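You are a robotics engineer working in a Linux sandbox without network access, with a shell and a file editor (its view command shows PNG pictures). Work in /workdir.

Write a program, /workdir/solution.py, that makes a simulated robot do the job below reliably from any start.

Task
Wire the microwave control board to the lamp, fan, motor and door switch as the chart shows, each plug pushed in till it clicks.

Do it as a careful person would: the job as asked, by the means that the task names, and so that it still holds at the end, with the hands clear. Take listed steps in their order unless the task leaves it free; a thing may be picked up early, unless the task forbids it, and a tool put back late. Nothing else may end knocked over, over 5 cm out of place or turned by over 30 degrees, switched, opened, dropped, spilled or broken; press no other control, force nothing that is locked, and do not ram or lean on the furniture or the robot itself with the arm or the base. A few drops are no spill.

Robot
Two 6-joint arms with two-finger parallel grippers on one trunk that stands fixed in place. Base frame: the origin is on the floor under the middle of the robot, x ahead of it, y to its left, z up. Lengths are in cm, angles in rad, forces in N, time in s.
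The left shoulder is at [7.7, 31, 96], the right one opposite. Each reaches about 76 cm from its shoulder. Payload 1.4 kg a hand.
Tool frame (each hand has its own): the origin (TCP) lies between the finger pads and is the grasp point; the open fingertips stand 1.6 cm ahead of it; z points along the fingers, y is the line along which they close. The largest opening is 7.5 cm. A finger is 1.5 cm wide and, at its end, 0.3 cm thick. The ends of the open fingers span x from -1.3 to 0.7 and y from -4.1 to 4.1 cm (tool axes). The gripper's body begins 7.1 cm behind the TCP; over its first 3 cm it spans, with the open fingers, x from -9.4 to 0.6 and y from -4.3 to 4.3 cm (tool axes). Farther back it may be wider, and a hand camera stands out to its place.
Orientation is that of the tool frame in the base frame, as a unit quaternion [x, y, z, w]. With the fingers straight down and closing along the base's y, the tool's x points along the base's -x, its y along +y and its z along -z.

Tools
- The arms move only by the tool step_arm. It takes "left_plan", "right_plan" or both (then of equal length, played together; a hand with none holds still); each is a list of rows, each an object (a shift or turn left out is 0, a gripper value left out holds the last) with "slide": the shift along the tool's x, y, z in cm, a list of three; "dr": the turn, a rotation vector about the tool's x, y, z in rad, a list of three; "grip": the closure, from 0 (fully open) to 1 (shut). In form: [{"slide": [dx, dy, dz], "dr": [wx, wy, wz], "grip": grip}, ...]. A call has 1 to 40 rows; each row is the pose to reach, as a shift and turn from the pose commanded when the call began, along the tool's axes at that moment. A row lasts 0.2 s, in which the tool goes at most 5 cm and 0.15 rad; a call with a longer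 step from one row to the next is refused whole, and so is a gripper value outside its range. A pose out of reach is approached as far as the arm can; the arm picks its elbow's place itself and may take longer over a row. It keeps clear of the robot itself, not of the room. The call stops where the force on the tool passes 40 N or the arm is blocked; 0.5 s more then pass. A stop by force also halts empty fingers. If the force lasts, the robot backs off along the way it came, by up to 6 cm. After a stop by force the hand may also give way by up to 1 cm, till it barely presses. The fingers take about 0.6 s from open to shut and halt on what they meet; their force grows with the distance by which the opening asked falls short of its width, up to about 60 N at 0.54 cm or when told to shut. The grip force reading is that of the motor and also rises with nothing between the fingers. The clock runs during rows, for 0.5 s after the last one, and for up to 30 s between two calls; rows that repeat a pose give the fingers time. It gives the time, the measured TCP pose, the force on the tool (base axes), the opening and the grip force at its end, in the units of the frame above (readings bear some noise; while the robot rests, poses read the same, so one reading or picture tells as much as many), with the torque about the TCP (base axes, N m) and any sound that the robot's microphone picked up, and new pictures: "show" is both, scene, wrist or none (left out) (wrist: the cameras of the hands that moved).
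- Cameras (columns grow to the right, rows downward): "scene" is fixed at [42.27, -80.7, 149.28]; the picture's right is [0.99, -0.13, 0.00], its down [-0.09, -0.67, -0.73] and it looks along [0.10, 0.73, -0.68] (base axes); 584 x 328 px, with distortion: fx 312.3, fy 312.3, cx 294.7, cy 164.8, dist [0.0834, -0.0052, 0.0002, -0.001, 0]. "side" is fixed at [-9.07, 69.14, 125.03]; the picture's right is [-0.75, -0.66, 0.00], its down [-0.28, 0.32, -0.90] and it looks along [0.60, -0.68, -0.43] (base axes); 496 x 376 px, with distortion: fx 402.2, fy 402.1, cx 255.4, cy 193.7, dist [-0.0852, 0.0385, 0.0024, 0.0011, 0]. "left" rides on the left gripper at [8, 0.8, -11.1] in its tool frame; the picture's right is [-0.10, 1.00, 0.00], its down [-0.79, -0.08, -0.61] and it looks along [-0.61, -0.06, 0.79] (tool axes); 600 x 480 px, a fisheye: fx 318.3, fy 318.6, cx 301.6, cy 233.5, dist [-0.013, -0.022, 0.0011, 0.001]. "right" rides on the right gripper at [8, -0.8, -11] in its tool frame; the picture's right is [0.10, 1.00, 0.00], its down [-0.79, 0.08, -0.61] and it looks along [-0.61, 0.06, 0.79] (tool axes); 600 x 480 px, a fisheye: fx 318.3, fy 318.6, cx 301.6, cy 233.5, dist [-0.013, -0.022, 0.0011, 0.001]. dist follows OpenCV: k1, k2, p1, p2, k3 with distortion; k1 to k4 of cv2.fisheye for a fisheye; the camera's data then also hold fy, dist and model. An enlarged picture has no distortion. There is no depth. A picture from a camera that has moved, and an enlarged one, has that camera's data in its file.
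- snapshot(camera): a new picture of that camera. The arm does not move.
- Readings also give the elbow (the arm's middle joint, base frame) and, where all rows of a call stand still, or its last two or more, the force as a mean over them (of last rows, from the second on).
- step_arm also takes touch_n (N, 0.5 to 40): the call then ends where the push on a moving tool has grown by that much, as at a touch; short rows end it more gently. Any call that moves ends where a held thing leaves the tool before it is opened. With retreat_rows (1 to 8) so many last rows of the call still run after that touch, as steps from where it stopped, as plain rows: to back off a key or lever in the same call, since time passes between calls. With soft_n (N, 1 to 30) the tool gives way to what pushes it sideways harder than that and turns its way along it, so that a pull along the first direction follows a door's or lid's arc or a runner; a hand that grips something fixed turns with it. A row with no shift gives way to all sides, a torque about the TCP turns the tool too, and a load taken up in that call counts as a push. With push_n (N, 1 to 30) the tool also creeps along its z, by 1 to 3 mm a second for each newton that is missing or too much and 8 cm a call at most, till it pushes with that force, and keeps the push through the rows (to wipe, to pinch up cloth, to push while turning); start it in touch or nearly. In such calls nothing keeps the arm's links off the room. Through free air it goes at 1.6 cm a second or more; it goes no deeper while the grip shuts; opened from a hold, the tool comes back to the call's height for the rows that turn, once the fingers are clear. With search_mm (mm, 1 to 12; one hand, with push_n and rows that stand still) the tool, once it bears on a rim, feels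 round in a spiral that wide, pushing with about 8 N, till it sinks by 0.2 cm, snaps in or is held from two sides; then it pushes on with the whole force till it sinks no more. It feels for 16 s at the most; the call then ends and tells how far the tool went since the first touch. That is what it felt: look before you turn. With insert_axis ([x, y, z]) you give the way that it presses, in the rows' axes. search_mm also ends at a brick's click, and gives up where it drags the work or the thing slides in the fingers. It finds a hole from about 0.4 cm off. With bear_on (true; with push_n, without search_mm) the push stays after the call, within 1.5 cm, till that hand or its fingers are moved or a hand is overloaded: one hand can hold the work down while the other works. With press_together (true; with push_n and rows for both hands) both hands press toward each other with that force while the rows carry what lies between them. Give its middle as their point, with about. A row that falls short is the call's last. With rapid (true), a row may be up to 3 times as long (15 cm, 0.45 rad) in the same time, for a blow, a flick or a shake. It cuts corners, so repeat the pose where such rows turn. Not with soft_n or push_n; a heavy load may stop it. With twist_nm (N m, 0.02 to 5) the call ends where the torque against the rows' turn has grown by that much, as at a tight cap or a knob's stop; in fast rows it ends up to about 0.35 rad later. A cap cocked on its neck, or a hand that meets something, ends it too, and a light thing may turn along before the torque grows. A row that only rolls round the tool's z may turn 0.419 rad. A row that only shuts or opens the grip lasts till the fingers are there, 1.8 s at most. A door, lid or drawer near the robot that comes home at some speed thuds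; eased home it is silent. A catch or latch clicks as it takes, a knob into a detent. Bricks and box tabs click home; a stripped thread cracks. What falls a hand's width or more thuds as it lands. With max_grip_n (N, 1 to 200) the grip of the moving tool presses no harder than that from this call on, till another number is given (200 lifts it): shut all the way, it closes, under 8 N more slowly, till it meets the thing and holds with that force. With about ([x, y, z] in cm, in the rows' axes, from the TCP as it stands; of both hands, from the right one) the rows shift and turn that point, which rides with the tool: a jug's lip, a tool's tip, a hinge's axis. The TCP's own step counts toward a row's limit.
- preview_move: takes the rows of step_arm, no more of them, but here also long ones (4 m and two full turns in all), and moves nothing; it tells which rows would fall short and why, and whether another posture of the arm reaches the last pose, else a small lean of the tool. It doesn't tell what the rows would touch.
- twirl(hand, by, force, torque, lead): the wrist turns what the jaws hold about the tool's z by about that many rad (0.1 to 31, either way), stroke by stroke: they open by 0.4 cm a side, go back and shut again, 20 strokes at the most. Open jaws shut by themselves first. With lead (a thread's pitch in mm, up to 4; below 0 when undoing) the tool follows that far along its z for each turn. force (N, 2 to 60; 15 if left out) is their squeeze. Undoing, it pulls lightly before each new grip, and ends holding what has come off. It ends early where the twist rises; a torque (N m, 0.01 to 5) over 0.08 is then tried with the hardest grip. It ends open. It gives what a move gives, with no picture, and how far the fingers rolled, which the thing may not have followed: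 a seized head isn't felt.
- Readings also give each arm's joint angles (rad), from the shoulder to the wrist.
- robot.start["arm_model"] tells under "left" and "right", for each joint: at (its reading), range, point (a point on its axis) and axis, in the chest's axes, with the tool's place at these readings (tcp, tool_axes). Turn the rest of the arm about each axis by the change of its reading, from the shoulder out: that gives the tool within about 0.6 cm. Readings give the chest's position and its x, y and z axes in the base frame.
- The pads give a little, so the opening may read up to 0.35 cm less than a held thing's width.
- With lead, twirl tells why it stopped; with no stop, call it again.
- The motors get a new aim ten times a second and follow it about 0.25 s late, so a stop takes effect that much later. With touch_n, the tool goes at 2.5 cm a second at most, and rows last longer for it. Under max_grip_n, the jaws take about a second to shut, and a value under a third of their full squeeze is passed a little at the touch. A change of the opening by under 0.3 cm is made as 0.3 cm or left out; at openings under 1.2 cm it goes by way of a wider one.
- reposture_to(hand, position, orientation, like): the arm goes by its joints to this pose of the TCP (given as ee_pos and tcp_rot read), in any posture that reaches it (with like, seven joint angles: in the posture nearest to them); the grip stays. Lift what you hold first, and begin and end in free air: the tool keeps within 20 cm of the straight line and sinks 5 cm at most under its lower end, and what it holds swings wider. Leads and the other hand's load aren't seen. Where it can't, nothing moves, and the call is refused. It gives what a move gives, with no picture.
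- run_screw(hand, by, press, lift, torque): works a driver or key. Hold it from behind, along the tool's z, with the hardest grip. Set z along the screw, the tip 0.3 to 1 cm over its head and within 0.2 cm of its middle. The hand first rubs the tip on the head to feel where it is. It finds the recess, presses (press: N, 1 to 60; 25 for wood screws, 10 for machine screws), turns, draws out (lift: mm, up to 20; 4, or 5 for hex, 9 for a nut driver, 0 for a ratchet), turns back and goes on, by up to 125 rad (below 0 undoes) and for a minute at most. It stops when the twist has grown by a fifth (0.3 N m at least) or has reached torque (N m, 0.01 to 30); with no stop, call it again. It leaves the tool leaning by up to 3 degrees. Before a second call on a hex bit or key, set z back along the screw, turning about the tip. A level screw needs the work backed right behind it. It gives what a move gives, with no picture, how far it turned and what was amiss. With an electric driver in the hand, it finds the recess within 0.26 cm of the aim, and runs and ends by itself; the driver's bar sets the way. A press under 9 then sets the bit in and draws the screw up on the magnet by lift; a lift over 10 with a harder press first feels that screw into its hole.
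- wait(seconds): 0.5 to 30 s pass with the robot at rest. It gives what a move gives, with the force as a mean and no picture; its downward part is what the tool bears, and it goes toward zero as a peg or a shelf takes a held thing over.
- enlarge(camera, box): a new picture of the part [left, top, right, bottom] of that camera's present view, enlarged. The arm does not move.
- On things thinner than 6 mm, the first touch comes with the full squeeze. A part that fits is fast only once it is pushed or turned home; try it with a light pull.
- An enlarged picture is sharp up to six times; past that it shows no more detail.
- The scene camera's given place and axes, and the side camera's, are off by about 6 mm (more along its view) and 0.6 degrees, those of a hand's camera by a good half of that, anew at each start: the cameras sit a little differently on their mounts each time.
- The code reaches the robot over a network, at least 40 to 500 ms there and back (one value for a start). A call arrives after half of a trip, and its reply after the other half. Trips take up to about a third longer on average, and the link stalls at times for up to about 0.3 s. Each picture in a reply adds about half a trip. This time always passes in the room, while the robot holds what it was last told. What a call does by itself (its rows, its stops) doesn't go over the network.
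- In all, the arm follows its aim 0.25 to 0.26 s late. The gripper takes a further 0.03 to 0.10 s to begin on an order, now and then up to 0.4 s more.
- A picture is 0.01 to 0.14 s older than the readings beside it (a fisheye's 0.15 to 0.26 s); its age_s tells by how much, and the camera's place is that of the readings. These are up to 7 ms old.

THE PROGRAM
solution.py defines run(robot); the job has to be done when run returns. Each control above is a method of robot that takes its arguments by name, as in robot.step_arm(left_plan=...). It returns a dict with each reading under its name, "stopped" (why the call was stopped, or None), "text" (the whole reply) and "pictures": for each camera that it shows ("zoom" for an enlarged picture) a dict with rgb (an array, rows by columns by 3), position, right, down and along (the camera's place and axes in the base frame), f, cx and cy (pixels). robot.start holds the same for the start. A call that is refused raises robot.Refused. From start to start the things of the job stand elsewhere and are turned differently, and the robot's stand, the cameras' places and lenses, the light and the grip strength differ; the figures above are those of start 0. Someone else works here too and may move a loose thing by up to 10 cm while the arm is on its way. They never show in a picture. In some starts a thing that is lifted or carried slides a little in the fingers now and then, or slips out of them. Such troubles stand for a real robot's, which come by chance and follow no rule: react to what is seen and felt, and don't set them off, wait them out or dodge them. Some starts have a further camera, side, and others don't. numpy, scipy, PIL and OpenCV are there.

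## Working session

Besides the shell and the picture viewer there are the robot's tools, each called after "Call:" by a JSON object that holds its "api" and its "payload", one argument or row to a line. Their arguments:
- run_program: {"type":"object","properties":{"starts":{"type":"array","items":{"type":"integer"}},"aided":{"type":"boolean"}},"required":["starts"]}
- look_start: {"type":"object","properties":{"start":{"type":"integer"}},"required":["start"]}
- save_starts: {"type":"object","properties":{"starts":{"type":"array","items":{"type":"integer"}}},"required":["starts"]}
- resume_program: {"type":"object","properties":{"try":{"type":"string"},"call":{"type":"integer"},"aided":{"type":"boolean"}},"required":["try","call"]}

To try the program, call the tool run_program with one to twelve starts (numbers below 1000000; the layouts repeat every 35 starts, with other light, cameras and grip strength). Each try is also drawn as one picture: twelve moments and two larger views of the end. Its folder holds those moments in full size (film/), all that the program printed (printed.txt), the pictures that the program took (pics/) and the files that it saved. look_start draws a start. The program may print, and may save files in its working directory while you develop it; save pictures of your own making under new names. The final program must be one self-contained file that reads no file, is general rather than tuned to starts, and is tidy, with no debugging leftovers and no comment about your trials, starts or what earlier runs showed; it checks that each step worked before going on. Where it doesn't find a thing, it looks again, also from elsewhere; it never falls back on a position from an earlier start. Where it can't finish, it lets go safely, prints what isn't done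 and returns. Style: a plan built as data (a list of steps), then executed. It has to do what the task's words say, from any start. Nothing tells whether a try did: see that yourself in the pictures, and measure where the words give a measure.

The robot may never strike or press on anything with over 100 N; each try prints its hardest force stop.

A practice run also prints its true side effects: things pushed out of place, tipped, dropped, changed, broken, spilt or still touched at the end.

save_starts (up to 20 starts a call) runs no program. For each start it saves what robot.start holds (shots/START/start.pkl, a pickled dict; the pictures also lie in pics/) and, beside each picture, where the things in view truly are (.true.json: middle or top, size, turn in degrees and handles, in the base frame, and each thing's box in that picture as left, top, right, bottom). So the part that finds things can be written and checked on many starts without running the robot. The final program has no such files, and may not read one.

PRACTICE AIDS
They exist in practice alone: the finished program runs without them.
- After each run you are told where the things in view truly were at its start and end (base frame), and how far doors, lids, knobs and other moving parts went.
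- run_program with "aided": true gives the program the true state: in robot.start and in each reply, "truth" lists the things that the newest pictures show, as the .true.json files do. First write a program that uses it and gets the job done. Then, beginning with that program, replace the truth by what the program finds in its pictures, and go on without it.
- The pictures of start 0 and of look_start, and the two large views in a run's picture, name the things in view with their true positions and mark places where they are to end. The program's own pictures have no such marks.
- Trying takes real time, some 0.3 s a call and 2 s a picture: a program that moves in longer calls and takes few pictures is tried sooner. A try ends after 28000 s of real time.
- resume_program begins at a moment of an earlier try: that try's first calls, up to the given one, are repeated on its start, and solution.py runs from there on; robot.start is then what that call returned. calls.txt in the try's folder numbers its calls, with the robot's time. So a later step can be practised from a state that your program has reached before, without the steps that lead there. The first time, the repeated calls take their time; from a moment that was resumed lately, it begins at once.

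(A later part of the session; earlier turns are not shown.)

```bash
cd /workdir && sed -n 1,500p src/c_job.py
```

```text
# ---------------------------------------------------------------- looking

LYING = TABLE + 0.655                              # height of the middle of a plug on the bench
HOME = 0.75                                        # how deep a plug's nose goes into its socket


def around(plug, margin=0.0):
    """The corners of a box round a plug."""
    return apply(plug, block((-2.9 - margin, 2.3 + margin), both(1.5 + margin), both(1)))


class Bench:
    """What the hand at work has seen of the rig and the harnesses."""

    def __init__(self, robot):
        self.hands = {side: Hand(robot, side) for side in ("left", "right")}
        self.hand = None                           # the hand at work
        self.rig = None
        self.colour = None                         # of the harness being worked on
        self.held = None                           # the pose of its plug in the tool frame
        self.skin = 0                              # how that plug looked when its pose was last known well
        self.filled = {}                           # the colour of the plug that stands in each socket
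        self.spots, self.leads = {}, {}            # by colour: where loose plugs lie, and points along the lead
        self.edges = dict(left=48, right=48)       # how far out the bench reaches on each side

    def mouth(self, socket):
        """The pose of a plug whose nose just touches that socket."""
        return self.rig @ shift(FACE - TIP, SOCKETS[socket], HOLE)

    def hidden(self, X):
        """Which points in the camera's frame lie behind the gripper, the held plug or one in a socket."""
        plugs = [inv(self.hand.camera) @ self.mouth(socket) @ shift(HOME) for socket in self.filled]
        plugs += [] if self.held is None else [inv(self.hand.mount) @ self.held]
        return np.any([self.hand.hidden(X), *(PLUG_HULL.covers(T, X) for T in plugs)], axis=0)

    def in_the_open(self, places):
        """Which places are on the bench, with nothing known between them and the camera."""
        back = inv(self.hand.camera)
        X = apply(back, places)
        return ((places[:, 0] > 26) & (places[:, 0] < 82) & (np.abs(places[:, 1]) < 66)
                & ~self.hidden(X) & ~RIG.covers(back @ self.rig, X))

    def see_rig(self):
        """Take a picture and find the rig in it afresh: where it was, near there or anywhere. Tells whether it was seen."""
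        hand, view, T, merit = self.hand, self.hand.look(), None, 0.0
        nearby = [level(x, y, 0, yaw) for x, y in ((0, 0), (2, 0), (-2, 0), (0, 2), (0, -2))
                  for yaw in np.linspace(-0.12, 0.12, 5)]
        for offsets in ([shift()], nearby) if self.rig is not None else ():
            guesses = [inv(hand.camera) @ self.rig @ offset for offset in offsets]
            for guess in best_pose(RIG, view, guesses, 0.1, self.hidden)[:3]:
                found = fit([(RIG, view)], guess, (2, 2, 2, 0.1, 0.1, 0.1), self.hidden, reaches=(7, 5, 4, 3, 2))
                T, merit = found if found[1] > merit + 0.04 else (T, merit)
            if merit > 0.55:
                break
        first = merit #D
        found = find_rig(view, hand.camera, self.hidden) if merit < 0.5 else (T, merit)
        T, merit = found if found[1] > merit + 0.08 else (T, merit)
        unmoved = merit and self.rig is not None and norm(untwist(inv(self.rig) @ hand.camera @ T) * WEIGHTS) < 3
        if merit < (0.33 if unmoved else 0.45) or (hand.camera @ T)[2, 2] < 0.98:
            log('  no rig', round(first, 2), round(merit, 2)) #D
            return False
        self.rig = hand.learn(T, TABLE)
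        log('  rig', flat(self.rig), round(first, 2), round(merit, 2), np.degrees(hand.tilt[:2]), round(hand.rise, 2)) #D
        return True

    def places_of(self, view, colour, z=TABLE + 0.2):
        """Where at that height the pixels of that colour lie. In a wide picture a lead is thin, and so pale."""
        v, u = np.nonzero(view.mask(colour, 0.5 if view.lens is None else 0.27))
        return on_plane(self.hand.camera, view.ray(np.c_[u, v][::1 + len(u) // 8000]), z)

    def see_bench(self):
        """Take a picture and find the rig, the loose plugs and the leads in it."""
        self.see_rig()
        for colour in COLOURS:
            spots = np.reshape(thick_spots(self.hand.view, self.hand.camera, colour, LYING), (-1, 3))
            places = thinned(self.places_of(self.hand.view, colour), 0.5)
            self.spots[colour], self.leads[colour] = spots[self.in_the_open(spots)], places[self.in_the_open(places)]

    def see_edge(self):
        """Find in the newest picture how far out the bench's grey reaches on the hand's side."""
        hand, outs = self.hand, np.arange(44, 76, 0.5)
        places = np.stack(np.meshgrid(np.arange(38, 50), outs * hand.sign, TABLE), axis=-1)[:, :, 0]
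        tone = sample(hand.view.tone, hand.view.project(apply(inv(hand.camera), places)))
        grey = ((norm(tone[..., 1:], axis=2) < 0.15) & (tone[..., 0] > -0.3)).mean(axis=1) > 0.4
        self.edges[hand.side] = next((out for i, out in enumerate(outs) if not grey[i:i + 6].any()), outs[-1])

    def inland(self, points):
        """How far inside the bench's side edges the outermost of these points lies."""
        y = np.asarray(points)[..., 1]
        return min(self.edges["left"] - y.max(), self.edges["right"] + y.min())

    def ends(self, colour):
        """Where the plugs of a loose harness lie."""
        spots = self.spots[colour][:2]
        return spots[norm(spots - spots[:1], axis=1) < 28]

    def loose_lead(self, colour):
        """The points of a harness that are seen to hang together with its loose plugs."""
        return self.leads[colour][trace(self.leads[colour], self.ends(colour)) < LEAD]

    def lost_at_rig(self, colour):
        """Whether the lead of a loose harness is not seen whole, but ends at the rig's outline."""
        back, lead, plugs = inv(self.hand.camera), self.loose_lead(colour), self.ends(colour)
        along = trace(lead[cdist(lead, plugs).min(axis=1, initial=99) > 2.5], plugs[:1], 1.3)
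        steps = 0.7 * np.r_[np.eye(3)[:2], -np.eye(3)[:2]]
        return (along[along < LEAD].max(initial=0) < 0.7 * LEAD
                and any(RIG.covers(back @ self.rig, apply(back, lead + step)).any() for step in steps))

    def draped(self, colour):
        """Whether the lead of a loose harness lies on top of the rig's near end."""
        if not self.lost_at_rig(colour):
            return False
        top = self.rig @ shift(FACE + 1.5, self.hand.sign * SOCKETS[0], 4.8)
        places = self.places_of(self.hand.zoom(apply(top, block(both(4), both(6), both(0)))), colour, top[2, 3])
        return sum((np.abs(inv(top) @ T)[:2, 3] < (2.5, 5)).all() for T in thin_stretches(places)) > 1

    def pinned(self, colour):
        """Whether a loose harness runs under the rig."""
        return self.lost_at_rig(colour) and not self.draped(colour)

    def lies_in(self, colour, rig):
        """Whether a loose harness lies in the place of the rig at that pose, or behind it."""
        x, y, _ = apply(inv(rig), self.loose_lead(colour)).T
        return ((x > FACE - 1) & (np.abs(y) < END + 1)).sum() > 2

    def uppermost(self, colours, near):
        """Of two loose harnesses that cross, the upper one; of two that don't, the one whose lead lies that near the
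        other's plug. None if all lie apart."""
        leads = {colour: self.loose_lead(colour) for colour in colours}
        for a, b in combinations(colours, 2):
            at_plug = {a: gap(leads[a], self.ends(b)), b: gap(leads[b], self.ends(a))}
            if gap(leads[a], leads[b]) < 0.7 or min(at_plug.values()) < near:
                spans = cdist(leads[a], leads[b]).min(axis=1)
                view = self.hand.zoom(leads[a][spans < spans.min() + 3])
                fine = {colour: thinned(self.places_of(view, colour), 0.12) for colour in (a, b)}
                under = {a: passes_under(fine[a], fine[b]), b: passes_under(fine[b], fine[a])}
                log('  entangled', under, at_plug) #D
                return min((a, b), key=lambda colour: (under[colour], at_plug[colour]))
        return None

    def stretches_from(self, ends):
        """Poses along the harness's lead that head for the nearest of these ends, with how far along the lead each
        lies from it and how much room the other leads and the rest of this one leave there. None lies near an end
        that is plugged in."""
        lead, stretches = self.leads[self.colour], []
        along, free = trace(lead, ends), trace(lead, [anchor[:3, 3] for anchor in self.anchors()], 1.3) > 11
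        for T in thin_stretches(self.places_of(self.hand.view, self.colour)):
            if gap(T[:3, 3], lead[(along < LEAD) & free]) < 0.5:
                behind, here, ahead = along[cdist(apply(T, np.outer((-1, 0, 1), (1, 0, 0))), lead).argmin(axis=1)]
                room = gap(T[:3, 3], np.r_[self.other_leads(), lead[np.abs(along - here) > 4]])
                stretches.append((T @ turn(z=np.pi * (ahead > behind)), here, room))
        return stretches

    def anchors(self):
        """The mouths of the sockets that the harness is plugged into."""
        return [self.mouth(socket) for socket, colour in self.filled.items() if colour == self.colour]

    def other_leads(self):
        """Points on the bench where the other harnesses lie, or over which they hang from their sockets."""
        return np.concatenate([self.tails() * (1, 1, 0) + (0, 0, TABLE),
                               *(points for colour, points in self.leads.items() if colour != self.colour)])

    def tails(self):
        """Points along the plugs that are in and the start of their leads."""
        tail = [(-x, 0, -x * x / 40) for x in range(7)]
        return np.reshape([apply(self.mouth(socket), tail) for socket in self.filled], (-1, 3))

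    def crowding(self, plug):
        """Whether something lies where the fingers would close on a plug, and whether another lead runs over it."""
        back, points = inv(self.hand.camera), np.concatenate(list(self.leads.values()))
        x, y, _ = apply(inv(upright(plug)), points[~PLUG_HULL.covers(back @ plug, apply(back, points))]).T
        beside = (np.abs(x + 0.4) < 1.6) & (np.abs(np.abs(y) - 1.6) < 0.6)
        x, y, _ = apply(inv(upright(plug)), self.other_leads()).T
        return beside.sum() > 2, ((np.abs(x - 0.3) < 2) & (np.abs(y) < 0.5)).sum() > 1

    def see_plugs(self):
        """The poses of the harness's plugs that lie on the bench in the newest picture."""
        hand, plugs = self.hand, []
        for spot in self.spots[self.colour][:4]:
            view = hand.zoom(around(level(*spot)))
            T, merit = find_plug(view, hand.camera, self.colour, spot, hand.hidden)
            log('  spot', spot, round(merit, 2), show(hand.camera @ T) if merit else '') #D
            if merit > 0.5:
                plug = pose((hand.camera @ T)[:3, :3], on_plane(hand.camera, unit(T[:3, 3]), LYING))
                if all(apart(plug, other) > 1.2 for other in plugs):
                    plugs.append(plug)
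            if len(plugs) == 2 - len(self.anchors()):
                break
        return plugs

    def see_plug(self, view, plug, sway, spread):
        """Fit a plug near that pose in an enlarged picture. Gives its pose in the camera and the fit's merit."""
        hand, model = self.hand, PLUGS[self.colour]
        T = best_pose(model, view, [inv(hand.camera) @ plug], sway, hand.hidden, 8)[0]
        return fit([(model, view)], T, spread, hand.hidden)

    def see_held(self, view):
        """Find how the plug lies in the fingers: as before, unless the picture clearly shows otherwise."""
        hand, before = self.hand, self.skin
        T, self.skin = inv(hand.mount) @ self.held, plug_skin(view, inv(hand.mount) @ self.held)
        self.merit = 'same' #D
        if np.sum(before * self.skin) > 0.85:
            return
        T, merit = fit([(PLUGS[self.colour], view)], T, [0.02] * 3 + [0.001] * 3, hand.hidden, reaches=(3, 2))
        guesses = [self.held @ shift(-0.85) @ turn(y=slope) @ shift(0.85) for slope in (0, 0.2, -0.2, 0.4, -0.4)]
        moved = max((self.see_plug(view, hand.pose @ guess, 0.04, (0.3, 0.3, 0.3, 0.02, 0.05, 0.02))
                     for guess in guesses[:1 if merit > 0.7 else 5]), key=lambda item: item[1])
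        self.merit = f'{merit:.2f}/{moved[1]:.2f}' #D
        if moved[1] > merit + 0.12:
            T, merit = moved
        if merit < 0.6: dbg(view, [(PLUGS[self.colour], T)], 'plug', hand.hidden) #D
        if merit < 0.42 or hand.width < 1.0:
            raise Trouble("the plug is not well between the fingers")
        self.held, self.skin = hand.mount @ T, plug_skin(view, T) * (merit > 0.85)

    def zoom_socket(self, socket, plug):
        return self.hand.zoom(np.r_[around(plug), apply(self.mouth(socket), [[3, -2, 1], [3, 2, 1]])])

    def refine_rig(self, view):
        """Fit the rig to the newest wide picture and to an enlarged one together."""
        hand = self.hand
        T, _ = fit([(RIG, hand.view), (RIG_CLOSE, view)], inv(hand.camera) @ self.rig, (2, 2, 2, 0.1, 0.1, 0.1),
                   self.hidden, reaches=(3, 2, 2))
        self.rig = hand.learn(T, TABLE)
        self.rig_merit = _ #D

    def nose(self, socket):
        """The held plug's nose against the middle of that socket's front: depth, aside and up, then its turn."""
        return untwist(shift(-TIP) @ inv(self.mouth(socket)) @ self.hand.pose @ self.held @ shift(TIP))

    def see_nose(self, socket, known=None):
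        """See the held plug and the socket in one enlarged picture. Their range comes from a wide picture as well,
        or from knowing that one coordinate of the nose is zero: x when it touches, z when it is in the hole."""
        hand = self.hand
        if known is None and not self.see_rig():
            raise Trouble("the rig is out of sight")
        view = self.zoom_socket(socket, hand.pose @ self.held)
        self.see_held(view)
        if known is None:
            self.refine_rig(view)
            free, merit = self.nose(socket), self.rig_merit #D
        else:
            T = best_pose(RIG_CLOSE, view, [inv(hand.camera) @ self.rig], 0.04, self.hidden, 6)[0]
            T, merit = fit([(RIG_CLOSE, view)], T, (0.3, 0.3, 0.3, 0.002, 0.002, 0.002), self.hidden)
            if merit < 0.4:
                return self.see_nose(socket)
            self.rig = hand.learn(T, TABLE)
            free = self.nose(socket) #D
            if abs(self.nose(socket)[known]) > 0.8:
                return self.see_nose(socket)
            ray = np.array([TIP, 0, 0]) - (inv(self.mouth(socket)) @ hand.camera)[:3, 3]
            self.rig = hand.learn(T @ shift(*ray * self.nose(socket)[known] / ray[known]), TABLE, 0)
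        dbg(view, [(RIG_CLOSE, inv(hand.camera) @ self.rig), (PLUGS[self.colour], inv(hand.mount) @ self.held)], 'sock', self.hidden) #D
        log('  nose', known, show(twist(self.nose(socket))), round(free[0], 2), round(merit, 2), self.merit, 'held', show(hold(self.pitch) @ self.held)[[0, 2, 4]], truth(self, socket)) #D
        return self.nose(socket)

    def see_socket(self, socket):
        """How deep a plug of the harness stands in that socket: None if there is none, nan if it can't be told."""
        hand, plug = self.hand, self.mouth(socket) @ shift(HOME - 0.2)
        view = self.zoom_socket(socket, plug)
        body = np.stack(np.meshgrid(np.arange(-1.2, 0.5, 0.2), (-0.4, 0, 0.4), 0.6), axis=-1).reshape(-1, 3)
        painted = sample(view.mask(self.colour), view.project(apply(inv(hand.camera) @ plug, body))[None]).mean()
        if painted < 0.4:
            log('  socket', socket, 'empty', round(painted, 2), truth(self, socket)) #D
            return None
        self.refine_rig(view)
        plug = self.mouth(socket) @ shift(HOME - 0.2)
        T, merit = self.see_plug(view, plug, 0.03, (0.3, 0.3, 0.3, 0.01, 0.01, 0.01))
        depth, aside, _ = apply(inv(self.mouth(socket)), on_plane(hand.camera, unit(T[:3, 3]), TABLE + HOLE))
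        dbg(view, [(RIG_CLOSE, inv(hand.camera) @ self.rig), (PLUGS[self.colour], T)], 'seat', self.hidden) #D
        log('  socket', socket, round(depth, 2), round(aside, 2), 'painted', round(painted, 2), 'merit', round(merit, 2), round(self.rig_merit, 2), truth(self, socket)) #D
        return depth if merit > 0.35 and abs(aside) < 0.3 and depth < HOME + 0.35 else np.nan


# ---------------------------------------------------------------- handling

# Places for a hand on its own side, as (x, y, z, yaw, pitch).
PARK = (28, 45, 97, 0, 0)
RIG_LOOKOUTS = ((40, 12, 93, 0, 0.45), (42, 4, 98, 0, 0.35), (38, 20, 97, -0.3, 0.4), (36, 8, 90, 0, 0.5))
OVERVIEW = (37, 34, 105, 0, 0.28)
LOOKOUTS = ((44, 34, 97, 0, 0.35), (36, 24, 95, 0, 0), (50, 44, 95, 0.1, 0.5), (38, 4, 95, 0, 0.1),
            (52, 24, 95, -0.1, 0.3), (36, 48, 95, 0, 0))

PITCHES = (0.44, 0.52, 0.6, 0.68)                  # forward tilts of the fingers, the best first
GRIPS = [(pitch, back) for back in (False, True) for pitch in (*PITCHES, 0.15)]
LOW, HIGH = TABLE + 2.8, TABLE + 6.3               # a plug is carried over loose plugs, or over those that are in
GAPE = 3.2                                         # the opening with which the fingers come down round a plug
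FLAT = 1.3                                         # the opening reads more on a plug's width, less on its height
SPAN = 31.5                                        # how far a plug can lie from its twin's socket with the lead slack
SWING = 0.29                                       # the turn that takes an end of the rig off a lead
PULSES = (25, 28, 31, 31, 34, 34, 37, 40)          # N

# Places for a plug against its other end in the socket, as (ahead, outward, yaw outward).
BOWED, STRAIGHT = (-4, 19, 0.7), (-5, 30.5, 1.3)


def hold(pitch, back=False):
    """The tool's pose in the frame of a plug, with the fingertips on the ribs of its body; if back, turned about."""
    return shift(-0.85, 0, -0.3) @ turn(z=np.pi * back) @ turn(y=-pitch) @ DOWN @ shift(-0.65, 0, -1.6)


def seat(plug):
    """The frame in which to grip a plug: level, or tilted with it as far as the fingers can follow."""
    roll = (np.arctan2(plug[2, 1], plug[2, 2]) + np.pi / 2) % np.pi - np.pi / 2
    roll -= np.pi / 2 * np.sign(roll) * on_side(plug)
    slope = np.clip(-np.arcsin(plug[2, 0]), -0.2, 0.5)
    return upright(plug) @ turn(y=slope * (abs(slope) > 0.1)) @ turn(x=roll * (abs(roll) > 0.1))


def on_side(plug):
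    return abs(plug[2, 1]) > 1.2 * abs(plug[2, 2])


def pinch(pitch):
    """The tool's pose in the frame of a stretch of lead, with the fingertips on the bench."""
    return shift(0.85, 0, 0.1) @ hold(pitch)


def rollover(sense):
    """A plug's poses, against its place, on an arc down from behind and one side that rolls it over."""
    arc = [shift(-4 * np.cos(a), 8 * sense * (1 - np.sin(a)), 0.8 + 8 * np.cos(a)) @ turn(x=sense * min(a, 1.08))
           for a in (0, 0.5, 1, np.pi / 2)]
    return [shift(-4, 8 * sense, 12) @ turn(y=0.4), *arc]


def leash(span, height):
    """How far along the bench a lead of that span reaches from that height."""
    return np.sqrt(max(span ** 2 - height ** 2, 4))


def trailed(plug, way, span):
    """The track of a plug on the bench while its lead is drawn along a way at that span from it."""
    track = []
    for *top, z in way:
        plug = top + unit(plug - top) * min(norm(plug - top), leash(span, z - TABLE))
        track.append((*plug, LYING))
    return np.array(track)


def off_rig(rig, points):
    """How far points lie outside the rig at that pose."""
    return RIG.distance(apply(inv(rig), points))


def other_side(side):
    return "right" if side == "left" else "left"


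def hand_balls(sign):
    """The fingers, the room between them, the gripper's body and the camera as balls (x, y, z, radius) in the tool frame."""
    finger = ((0.25, 0.15, 1.2, 0.4), (0, 0.3, 0, 0.6), (-1, 0.3, 0, 0.5), (-0.3, 0.7, -2.5, 1.1), (-3, 0.7, -2.5, 1),
              (-1, 1.2, -5, 1.7), (-5, 1.2, -5, 1.7), (-1, 1, -9, 2.4), (-7, 1, -9, 2.4))
    return np.array([(x, side * (GAPE / 2 + y), z, r) for side in (-1, 1) for x, y, z, r in finger]
                    + [(0.25, 0, 1.2, 0.4), (-0.5, 0, -1, 1.2), (-2.5, 0, -2.5, 1.2), (8.8, 0.9 * sign, -12.1, 2.3),
                       (5, 0, -12.1, 1), (0, 0, -15, 4.5), (0, 0, -22, 4.5)])


class Wiring(Bench):
    """The steps of the job."""

    def __init__(self, robot):
        super().__init__(robot)
        self.faults = (Trouble, robot.Refused, ValueError, IndexError, cv2.error)
        self.found = {}                            # on which side each harness lay, and how hard it is to get at
        self.taken, self.laid = [], []             # where the plug in work was taken from and put down so far
        self.setbacks = 0                          # how many steps have failed in a row
        self.tried, self.clicked = set(), set()    # the sockets that a plug was set on, and those where it clicked
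        self.done, self.checked = set(), set()     # those in order when last seen, and since anything was touched

    def use(self, hand):
        if self.hand not in (None, hand):
            self.park()
        self.hand = hand

    def go(self, x, y, z, yaw, pitch):
        """Take the open hand to a place on its own side, well above the bench."""
        hand = self.hand
        rise = [shift(z=86 - hand.pose[2, 3]) @ hand.pose] if hand.pose[2, 3] < 83 else []
        hand.move(*rise, facing(x, y * hand.sign, z, yaw * hand.sign, pitch), stride=4.0, width=OPEN, free=True)

    def park(self):
        self.go(*PARK)

    def prepare(self, side):
        """Calibrate a hand's camera on its fingertips and its readings on the rig."""
        self.use(self.hands[side])
        for y in (14, 24, 6):
            self.go(34, y, 85, 0, 0)
            self.hand.look()
            if self.hand.calibrate():
                break
        self.seek_rig()

    def seek_rig(self):
        for lookout in RIG_LOOKOUTS:
            self.go(*lookout)
            if self.see_rig():
                return
        raise Trouble(f"the {self.hand.side} hand doesn't find the rig")

    def overlook(self, side):
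        """Look over the bench on that side. Gives the harnesses that lie loose there."""
        self.use(self.hands[side])
        if self.rig is None:
            self.seek_rig()
        self.go(*OVERVIEW)
        self.see_bench()
        self.see_edge()
        log('  edge', self.edges) #D
        return [colour for colour in COLOURS
                if colour not in self.filled.values() and (self.spots[colour][:1, 1] * self.hand.sign > 0).any()]

    def remoteness(self, colour, spot):
        """How far a loose harness's farther plug lies behind a pose and beside it, taken together."""
        return np.abs(apply(inv(spot), self.ends(colour))[:, :2]).sum(axis=1).max()

    def handy(self, colour):
        """Whether the hand at work could take both plugs of a loose harness as they lie."""
        x, y, _ = self.ends(colour).mean(axis=0) - self.loose_lead(colour).mean(axis=0)
        plugs = [level(*spot, np.arctan2(y, x)) for spot in self.ends(colour)]
        return all(any(self.suits(self.hand, plug @ hold(pitch), plug) for pitch in PITCHES[:3]) for plug in plugs)

    def untangle(self, side):
        """Lay the harnesses on that side clear of each other and of the rig. If the rig stands on one, it is swung
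        off for so long."""
        here, home, moved = self.overlook(side), self.rig, []
        pinned = any(self.pinned(colour) for colour in here)
        try:
            if pinned:
                self.turn_rig(side, heading(home) + self.hand.sign * SWING)
                here = self.overlook(side)
            while len(moved) < 4:
                queue = [self.uppermost(here, 1.2 if moved else 2.2), *(c for c in here if pinned and self.lies_in(c, home))]
                self.colour = next((colour for colour in queue if colour and moved.count(colour) < 2 + pinned), None)
                if self.colour is None:
                    break
                moved.append(self.colour)
                self.attempt(self.hoist, home, 10)
                here = self.overlook(side)
        finally:
            corner = home @ shift(FACE, self.hand.sign * END)
            for colour in here:
                self.found[colour] = (side, self.remoteness(colour, corner) + 50 * self.lies_in(colour, home))
            log('  found', self.found, pinned) #D
            if pinned:
                self.turn_rig(side, heading(home))

    def bring(self, colour, socket, side):
        """Draw a harness near that lies on the rig, out of the way or far from its first socket."""
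        self.colour = colour
        for farthest in (40, 45, 50):
            if colour not in self.overlook(side):
                return
            far = self.remoteness(colour, self.mouth(socket)) > farthest
            log('  remote', colour, round(self.remoteness(colour, self.mouth(socket)), 1), self.lies_in(colour, self.rig), self.handy(colour)) #D
            if self.draped(colour):
                self.attempt(self.unhook)
            elif far or self.lies_in(colour, self.rig) or not self.handy(colour):
                self.attempt(self.hoist, self.rig, 4)
            else:
                return

    def turn_rig(self, side, yaw):
        """Swing that end of the rig till it is seen to have that heading."""
        self.use(self.hands[side])
        for _ in range(4):
            self.attempt(self.swing, yaw)
            self.seek_rig()
            if abs(heading(self.rig) - yaw) < 0.06:
                return
        raise Trouble("the rig can't be swung")

    # -------- choosing

    def suits(self, hand, tool, own=None):
        """Whether the hand reaches this pose and there keeps off the rig and the plugs, but for those by its own."""
        balls = hand_balls(hand.sign)
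        centres, radii = apply(tool, balls[:, :3]), balls[:, 3]
        plugs = [spot for spots in self.spots.values() for spot in spots if own is None or norm(spot - own[:3, 3]) > 4]
        room = cdist(np.r_[self.tails(), np.reshape(plugs, (-1, 3))], centres) - radii
        return (room > 0.7).all() and (off_rig(self.rig, centres) > radii + 0.4).all() and hand.reaches(tool)

    def servers(self, socket):
        """The hands and pitches with which a plug can be put into that socket, the best first."""
        hands = sorted(self.hands.values(), key=lambda hand: -hand.sign * self.mouth(socket)[1, 3])
        servers = [(hand, pitch) for pitch in PITCHES for hand in hands
                   if hand.reaches(self.mouth(socket) @ shift(1) @ hold(pitch))]
        if not servers:
            raise Trouble("the socket is out of reach")
        return servers

    def crosses(self, plug, socket):
        """Whether this plug of a loose harness would pass its twin on the way to the socket. That loops the lead,
        which tends to tip the twin over."""
        twins = [end for end in self.ends(self.colour) if norm(end - plug[:3, 3]) > 2 and not self.anchors()]
        return any(apply(inv(upright(plug)), twin)[1] * apply(inv(self.mouth(socket)), twin)[1] < 0 for twin in twins)

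    def ways_on(self, plugs, socket):
```

```bash
cd /workdir && sed -n 500,760p src/c_job.py
```

```text
    def ways_on(self, plugs, socket):
        """The ways to go on, as (cost, step, plug, hand, grip): plug it in, move it first (by its upper half, where
        the fingers would catch more), draw it by its lead or lay the whole harness afresh."""
        ways, servers = [] if self.anchors() else [(2.3, "hoist", plugs[0], None, None)], self.servers(socket)
        for plug in plugs:
            far = apart(plug, self.mouth(socket)) / 200 + 2 * self.crosses(plug, socket) / (1 + len(self.taken))
            crowded, covered = self.crowding(plug)
            if crowded or covered or far > 0.5: log('  crowded', flat(plug), crowded, covered, round(far, 2)) #D
            ways.append((2.4 + far, "drag", plug, None, None))
            for hand, grip in product(self.hands.values(), GRIPS):
                if self.suits(hand, seat(plug) @ hold(*grip), plug):
                    cost = 0.44 + 0.07 * GRIPS.index(grip) + far + 1.5 * covered - hand.sign * plug[1, 3] / 1000
                    ways.append((cost + 1 + 0.2 * crowded, "lift" if crowded else "move", plug, hand, grip))
                    if not on_side(plug) and not grip[1] and (hand, grip[0]) in servers:
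                        ways.append((cost + 0.8 * crowded, "insert", plug, hand, grip))
        return ways

    def pinch_for(self, stretches, wanted, plan):
        """Choose where to pinch the lead, about that far along it from a plug, clear of other leads and in the
        camera's view, so that the plan finds a way from there. Gives the stretch, the tool's pose in its frame and
        that way."""
        options = [(abs(along - wanted) + 8 * abs(yaw) + 3 * back + 8 * pitch - 4 * min(room, 2.2) + 30 * (room < 1.3)
                    - 0.2 * abs(stretch[1, 3]) - min(gap(stretch[:3, 3], self.tails()), 8),
                    back, stretch, turn(z=yaw + np.pi * back) @ pinch(pitch), along)
                   for stretch, along, room in stretches if 3 < along < 26 and room > 0.8 and self.inland(stretch[:3, 3]) > 2.5
                   for yaw in np.arange(-0.9, 1, 0.3) for back in (0, 1) for pitch in (0.15, 0.3, *PITCHES)]
        refused = []
        for _, back, stretch, grasp, along in sorted(options, key=lambda option: option[0]):
            hand = self.hands["left" if stretch[1, 3] > 0 else "right"]
            camera = inv(shift(z=1.2) @ stretch @ grasp @ hand.mount)
            sight = apply(camera @ stretch, block(both(1), both(1.5), both(0)))
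            if (refused.count(back) < 3 and not RIG.covers(camera @ self.rig, sight).any()
                    and self.suits(hand, shift(z=0.4) @ stretch @ grasp)):
                self.use(hand)
                try:
                    return stretch, grasp, plan(stretch, grasp, along)
                except Trouble:
                    refused.append(back)
        raise Trouble("there is no free place to draw it to" if refused else "the lead is out of reach")

    def detour(self, place, socket, rolling):
        """How unfit a place is for the plug. It is best on the way and pointed at the rig. With its other end in, it
        goes out on the side where it is; to be rolled over, it goes far out, since a bowed lead would roll it back."""
        for anchor in self.anchors():
            back = inv(anchor)
            side = np.sign((inv(self.rig) @ anchor if rolling else back @ self.taken[-1])[1, 3])
            x, y, yaw = (STRAIGHT if rolling else BOWED) * np.array([1, side, side])
            return (2 * apart(back @ place, shift(x, y, -HOLE)) + 18 * abs(heading(back @ place) - yaw)
                    + 5 * rolling * (SPAN - apart(place, anchor)))
        return 1.3 * apart(place, self.taken[-1]) + apart(place, self.mouth(socket)) + 12 * abs(heading(inv(self.rig) @ place))

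    def free_place(self, socket, tail, landings, rolling=False):
        """A clear and new place on the bench for the plug, with room for that much lead behind it, and the tool's poses
        there, by one of the landings (lists of poses against the place). Unless the plug is only being rolled over,
        it can be put into the socket from there, if possible also after it has swung a little."""
        others, servers, anchors, options = self.other_leads(), self.servers(socket), self.anchors(), []
        span = SPAN if rolling else 25
        for x, y, yaw in product(np.arange(36, 62, 2.0), np.arange(-60, 61, 2.0), (0, -0.35, 0.35, -0.8, 0.8, -1.2, 1.2)):
            place = level(x, y, LYING, heading(self.rig) + yaw)
            line = apply(place, np.outer(np.linspace(2, -tail, 6), (1, 0, 0)))
            room = off_rig(self.rig, line).min()
            if line[-1, 0] > 33 and self.inland(line) > 5 and room > 3.5 and all(apart(place, T) < span for T in anchors):
                again = sum(max(0, 6 - apart(place, old) - 6 * abs(heading(place) - heading(old))) for old in self.laid)
                cost = (self.detour(place, socket, rolling) + 60 / (0.5 + min(gap(line[:4], others), 7))
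                        + 2 * max(0, 7 - room) + 3 * again)
                options += [(cost + 25 * i + 15 * j, place, [place @ tool for tool in landing], swings)
                            for i, landing in enumerate(landings)
                            for j, swings in enumerate([()] if rolling else [(-0.3, 0.3), (0,)])]
        for _, place, tools, swings in sorted(options, key=lambda option: option[0]):
            if (all(apart(tool @ shift(z=1.3), anchor) < SPAN + 3 - tail for tool in tools for anchor in anchors)
                    and all(self.suits(self.hand, tool, self.taken[-1]) for tool in tools[::-1])
                    and any(all(self.suits(hand, place @ shift(1.5) @ turn(z=swing) @ hold(pitch), self.taken[-1])
                                for swing in swings) for hand, pitch in servers[:3])):
                self.laid.append(place)
                log('  place', flat(place), swings, round(_, 1), [flat(inv(a) @ place) for a in anchors]) #D
                return place, tools
        raise Trouble("there is no free place for the plug")

    def clear_way(self, stretch, grasp, lift, rig):
        """Poses that take a harness by a pinched stretch up to that height, out past the rig's end and down at a clear
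        place, straight or from behind. Its plugs trail after it. They are to keep off the other leads and the rig at
        that pose, but to end near the rig and to point forward."""
        hand, others, plugs, span = self.hand, self.other_leads(), self.ends(self.colour).mean(axis=0)[:2], LEAD / 2 - 1.3
        trail = plugs - stretch[:2, 3]
        top = np.r_[plugs - unit(trail) * min(norm(trail), leash(span, lift)), TABLE + lift]
        out = top + rig[:3, 1] * hand.sign * max(0, END + 5 - apply(inv(rig), top)[1] * hand.sign)
        options = []
        outs = np.arange(20, min(self.edges[hand.side] - 6, 59), 2.0)
        for x, y, bow in product(np.arange(34, 63, 2.0), outs * hand.sign, (0, 8, 14)):
            run = (bow, 0) if bow else (out[:2] - (x, y)) * min(1, lift / norm(out[:2] - (x, y)))
            stops = np.array([top, out, (x + run[0], y + run[1], TABLE + lift), (x, y, TABLE + 0.8)])
            track = trailed(plugs, np.concatenate(np.linspace(stops[:-1], stops[1:], 6, axis=1)), span)
            ahead, reach = track[-1] - stops[-1], (stops[-1] - hand.points[0]) * (1, 1, 0)
            swing = (np.arctan2(ahead[1], ahead[0]) - np.arctan2(trail[1], trail[0]) + np.pi) % (2 * np.pi) - np.pi
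            line = np.linspace(stops[-1], track[-1] + 2 * unit(ahead), 12)
            gaps = cdist(line, others).min(axis=1, initial=9)
            passing = min(gap(track[norm(track - track[0], axis=1) > 3], others), off_rig(self.rig, track).min())
            outside = (apply(inv(rig), line)[:, 1] * hand.sign).min()
            needs = ((gaps.min(), 7, 6), (gaps.mean(), 9, 12), (passing, 4.5, 10), (off_rig(rig, line).min(), 7, 10),
                     (outside, END + 8, 3), (norm(ahead), span, 5), (46, norm(reach), 1.5))
            cost = (0.6 * norm(track[-1] - rig[:3, 3]) + 8 * np.arctan2(ahead[1], ahead[0]) ** 2 + 0.3 * bow
                    + sum(weight * max(0, least - has) for has, least, weight in needs))
            across = unit(np.cross(reach, (0, 0, 1)))
            options += [(cost + 12 * (1 - follow) * abs(swing) + 20 * lean, stops, follow * swing, lean * across)
                        for follow, lean in product((1, 0.5, 0), (0, 0.25, 0.5))]
        for _, stops, swing, tilt in sorted(options, key=lambda option: option[0]):
            way = [pose(rot(lean * tilt), stop) @ turn(z=heading(stretch) + share * swing)
                   for stop, share, lean in zip(stops, (0, 0.2, 0.8, 1), (0, 0.5, 1, norm(stops[-1] - hand.points[0]) > 50))]
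            if all(self.suits(hand, T @ grasp) for T in way[:1:-1]):
                log('  clear', flat(way[-2]), flat(way[-1]), round(_), round(norm(tilt), 2)) #D
                return way
        raise Trouble("there is no free place for the harness")

    # -------- moving plugs

    def survey(self, side):
        """Look for the harness's loose plugs from one place after another, first where one was last put down, but
        after a setback from elsewhere. If none is found, end where most of its lead shows."""
        tour, seen = [(name, lookout) for name in (side, other_side(side)) for lookout in LOOKOUTS], []
        if self.laid:
            x, y, _ = self.laid[-1][:3, 3]
            tour.insert(0, (self.hand.side, (min(x - 6, 46), max(y * self.hand.sign, 2), 93, 0, 0.15)))
        tour = tour[self.setbacks % 5:] + tour[:self.setbacks % 5]
        for name, lookout in tour:
            self.use(self.hands[name])
            self.go(*lookout)
            self.see_bench()
            plugs = self.see_plugs()
            if plugs:
                return plugs
            seen.append(len(self.leads[self.colour]))
        name, lookout = tour[np.argmax(seen)]
        self.use(self.hands[name])
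        self.go(*lookout)
        self.see_bench()
        return []

    def pick(self, plug, grip, shallow=False):
        """Come down on a plug by sight and close the fingers on it; if shallow, on its upper half only."""
        hand, frame, grasp = self.hand, seat(plug), shift(z=0.35 * shallow) @ hold(*grip)
        self.pitch = grip[0] #D
        hand.move(frame @ shift(z=9) @ grasp, width=GAPE - 0.7 * (shallow or abs(frame[2, 1]) > 0.3), free=True)
        for up, sway in ((4, 0.1), (1.2, 0.05), (0, 0.04), (0, 0.04), (0, 0.04)):
            hand.settle(frame @ shift(z=up) @ grasp, 0.3 if up else 0.12)
            view = hand.zoom(around(plug, 0.2 + 0.4 * up))
            T, merit = self.see_plug(view, plug, sway, (1, 1, 1, 0.05, 0.05, 0.1))
            for spot in thick_spots(view, hand.camera, self.colour, plug[2, 3]) if merit < 0.6 else ():
                if norm(spot - plug[:3, 3]) < 3.5:
                    yaws = heading(plug) + np.array([-0.2, 0, 0.2])
                    found = find_plug(view, hand.camera, self.colour, spot, hand.hidden, yaws)
                    T, merit = max((T, merit), found, key=lambda item: item[1])
            if merit < 0.7: dbg(view, [(PLUGS[self.colour], T)], 'plug', hand.hidden) #D
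            if merit < 0.45:
                raise Trouble("the plug isn't where it was")
            hand.learn(T, plug[2, 3], 0)
            plug = hand.camera @ T
            swing = norm(rotvec(frame[:3, :3].T @ seat(plug)[:3, :3]))
            frame = seat(plug) if swing < 0.6 else upright(plug) @ inv(upright(frame)) @ frame
            miss = grasp @ inv(hand.pose) @ frame
            log('  down', up, flat(plug), tilt(plug), 'miss', show(miss), round(merit, 2), hand.nudges) #D
            if not up and (np.abs(miss[:3, 3]) < (0.25, 0.4, 0.17)).all():
                break
        if norm(miss[:3, 3]) > 0.8:
            raise Trouble("the hand doesn't get down to the plug")
        hand.grip(0)
        self.skin = 0
        slope = np.arcsin(frame[:3, 2] @ plug[:3, 0])
        dip = rotvec(miss[:3, :3])[1] - slope * (abs(slope) > 0.1)
        self.held = inv(grasp) @ shift(miss[0, 3], 0, miss[2, 3]) @ turn(y=dip)
        log('  gripped', hand.width) #D
        if not 1.0 < hand.width < 1.65:
            raise Trouble("the fingers didn't close on the plug")

    def way_round(self, start, end):
        """Poses on the bench that lead from the start closely round the rig's corners to the end."""
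        ends = apply(inv(self.rig), [start[:3, 3], end[:3, 3]])[:, :2]
        out = 26.5 * np.sign(max(ends[:, 1], key=abs))
        front, back = (FACE - 4, out), (9, out)

        def cost(corners):
            points = np.array([ends[0], *corners, ends[1]])
            x, y = np.linspace(points[:-1], points[1:], 30).T
            inside = np.min([x - front[0], back[0] - x, abs(out) - np.abs(y)], axis=0).clip(0)
            return norm(np.diff(points, axis=0), axis=1) @ (1 + 20 * inside.mean(axis=1))

        corners = [self.rig @ shift(*corner) for corner in min([(), (front,), (back,), (back, front)], key=cost)]
        return [level(*T[:2, 3], LYING, heading(T)) for T in (start, *corners, end)]

    def carry(self, goal):
        """Take the held plug round the rig to over a pose. It goes low, which keeps the harness flat, unless there
        are plugs to pass. With its other end in, it goes high, so that the lead sweeps nothing along."""
        hand = self.hand
        start, *way = self.way_round(hand.pose @ self.held, goal)
        ends = sorted(apply(inv(self.rig), [start[:3, 3], goal[:3, 3]])[:, 1])
        second = bool(self.anchors())
        height = HIGH if second or any(ends[0] - 5 < SOCKETS[k] < ends[1] + 5 for k in self.filled) else LOW
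        rising = blend(start, way[0], 0.3 if second or len(way) == 1 else 0.6)
        stops = [(start, LOW), *((T, height + 4 * second) for T in (rising, *way)), (goal, max(height, goal[2, 3] + 0.8))]
        hand.move(*(shift(z=z - T[2, 3]) @ T @ inv(self.held) for T, z in stops))

    def let_go(self):
        hand = self.hand
        self.checked.clear()
        hand.relax()
        hand.grip(min(max(2.6, hand.width + 1.2), OPEN))
        self.held = None
        hand.move(hand.pose @ shift(z=-2), shift(z=4) @ hand.pose @ shift(z=-2), stride=1.5)

    def lay(self, socket):
        """Put the held plug down at a better place, going forward so that its lead comes to lie behind it. One that
        lay on its side is swung down in an arc, to either side by turns, which rolls it over with its lead."""
        hand = self.hand
        rolling, sense = hand.width < FLAT, -hand.sign * (-1) ** len(self.laid)
        stages = [rollover(sense), rollover(-sense)] if rolling else [[shift(-5, 0, 5), shift(-2, 0, 2), shift(z=0.1)]]
        _, (first, *way, down) = self.free_place(socket, 3, [[T @ inv(self.held) for T in stage] for stage in stages], rolling)
        log('  lay', flat(_), tilt(down @ self.held)[0]) #D
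        self.carry(first @ self.held)
        hand.move(*way, down, stride=2.0)
        hand.settle(down, 0.25)
        self.let_go()
        self.setbacks = 0

    def pinch_lead(self, stretch, grasp):
        """Come down on a stretch of the lead by sight and close the fingers on it. Gives where it was."""
        hand = self.hand
        hand.move(shift(z=9) @ stretch @ grasp, width=2.4, free=True)
        for up in (3.5, 1.2):
            hand.settle(shift(z=up) @ stretch @ grasp, 0.25)
            seen = [T for T in thin_stretches(self.places_of(hand.zoom(around(stretch, 1)), self.colour, stretch[2, 3]))
                    if apart(T, stretch) < 2.5 and abs(T[:3, 0] @ stretch[:3, 0]) > 0.7]
            if not seen:
                raise Trouble("the lead isn't where it was")
            nearest = min(seen, key=lambda T: apart(T, stretch))
            stretch = level(*(nearest @ shift((inv(nearest) @ stretch)[0, 3]))[:3, 3], heading(stretch))
            log('  lead', up, flat(stretch)) #D
        for up in (0.1, -0.35, -0.75, -1.1):
            hand.move(shift(z=up) @ stretch @ grasp, stride=0.7)
            if hand.force[2] > 6:
                break
        hand.grip(0)
        log('  pinched', up, hand.width, show(inv(stretch @ grasp) @ hand.pose)[:3], hand.force); hand.look() #D
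        if hand.width > 0.6:
            raise Trouble("the fingers caught more than the lead")
        return stretch

    def drag(self, socket):
        """Pinch the lead near a plug that can't be picked up, and draw the plug to a better place."""
        def plan(_, grasp, along):
            return self.free_place(socket, along, [[shift(-along) @ grasp]])[0] @ shift(-along)

        stretch, grasp, goal = self.pinch_for(self.stretches_from([self.taken[-1][:3, 3]]), 6, plan)
        log('  drag', self.hand.side, flat(stretch), show(grasp @ inv(pinch(0)))[3:], 'to', flat(goal)) #D
        stretch = self.pinch_lead(stretch, grasp)
        way = [shift(z=2.2) @ T for T in self.way_round(stretch, goal @ shift(4))] + [goal @ shift(z=0.4)]
        self.hand.move(*(T @ grasp for T in way), stride=1.5)
        log('  dragged', self.hand.width, show(inv(way[-1] @ grasp) @ self.hand.pose)[:3], self.hand.force); self.hand.look() #D
        self.let_go()

    def hoist(self, rig, lift):
        """Pinch the lead far from its plugs, lift it that high and lay it down clear of the rig at that pose."""
        stretch, grasp, way = self.pinch_for(self.stretches_from(self.ends(self.colour)), LEAD / 2,
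```

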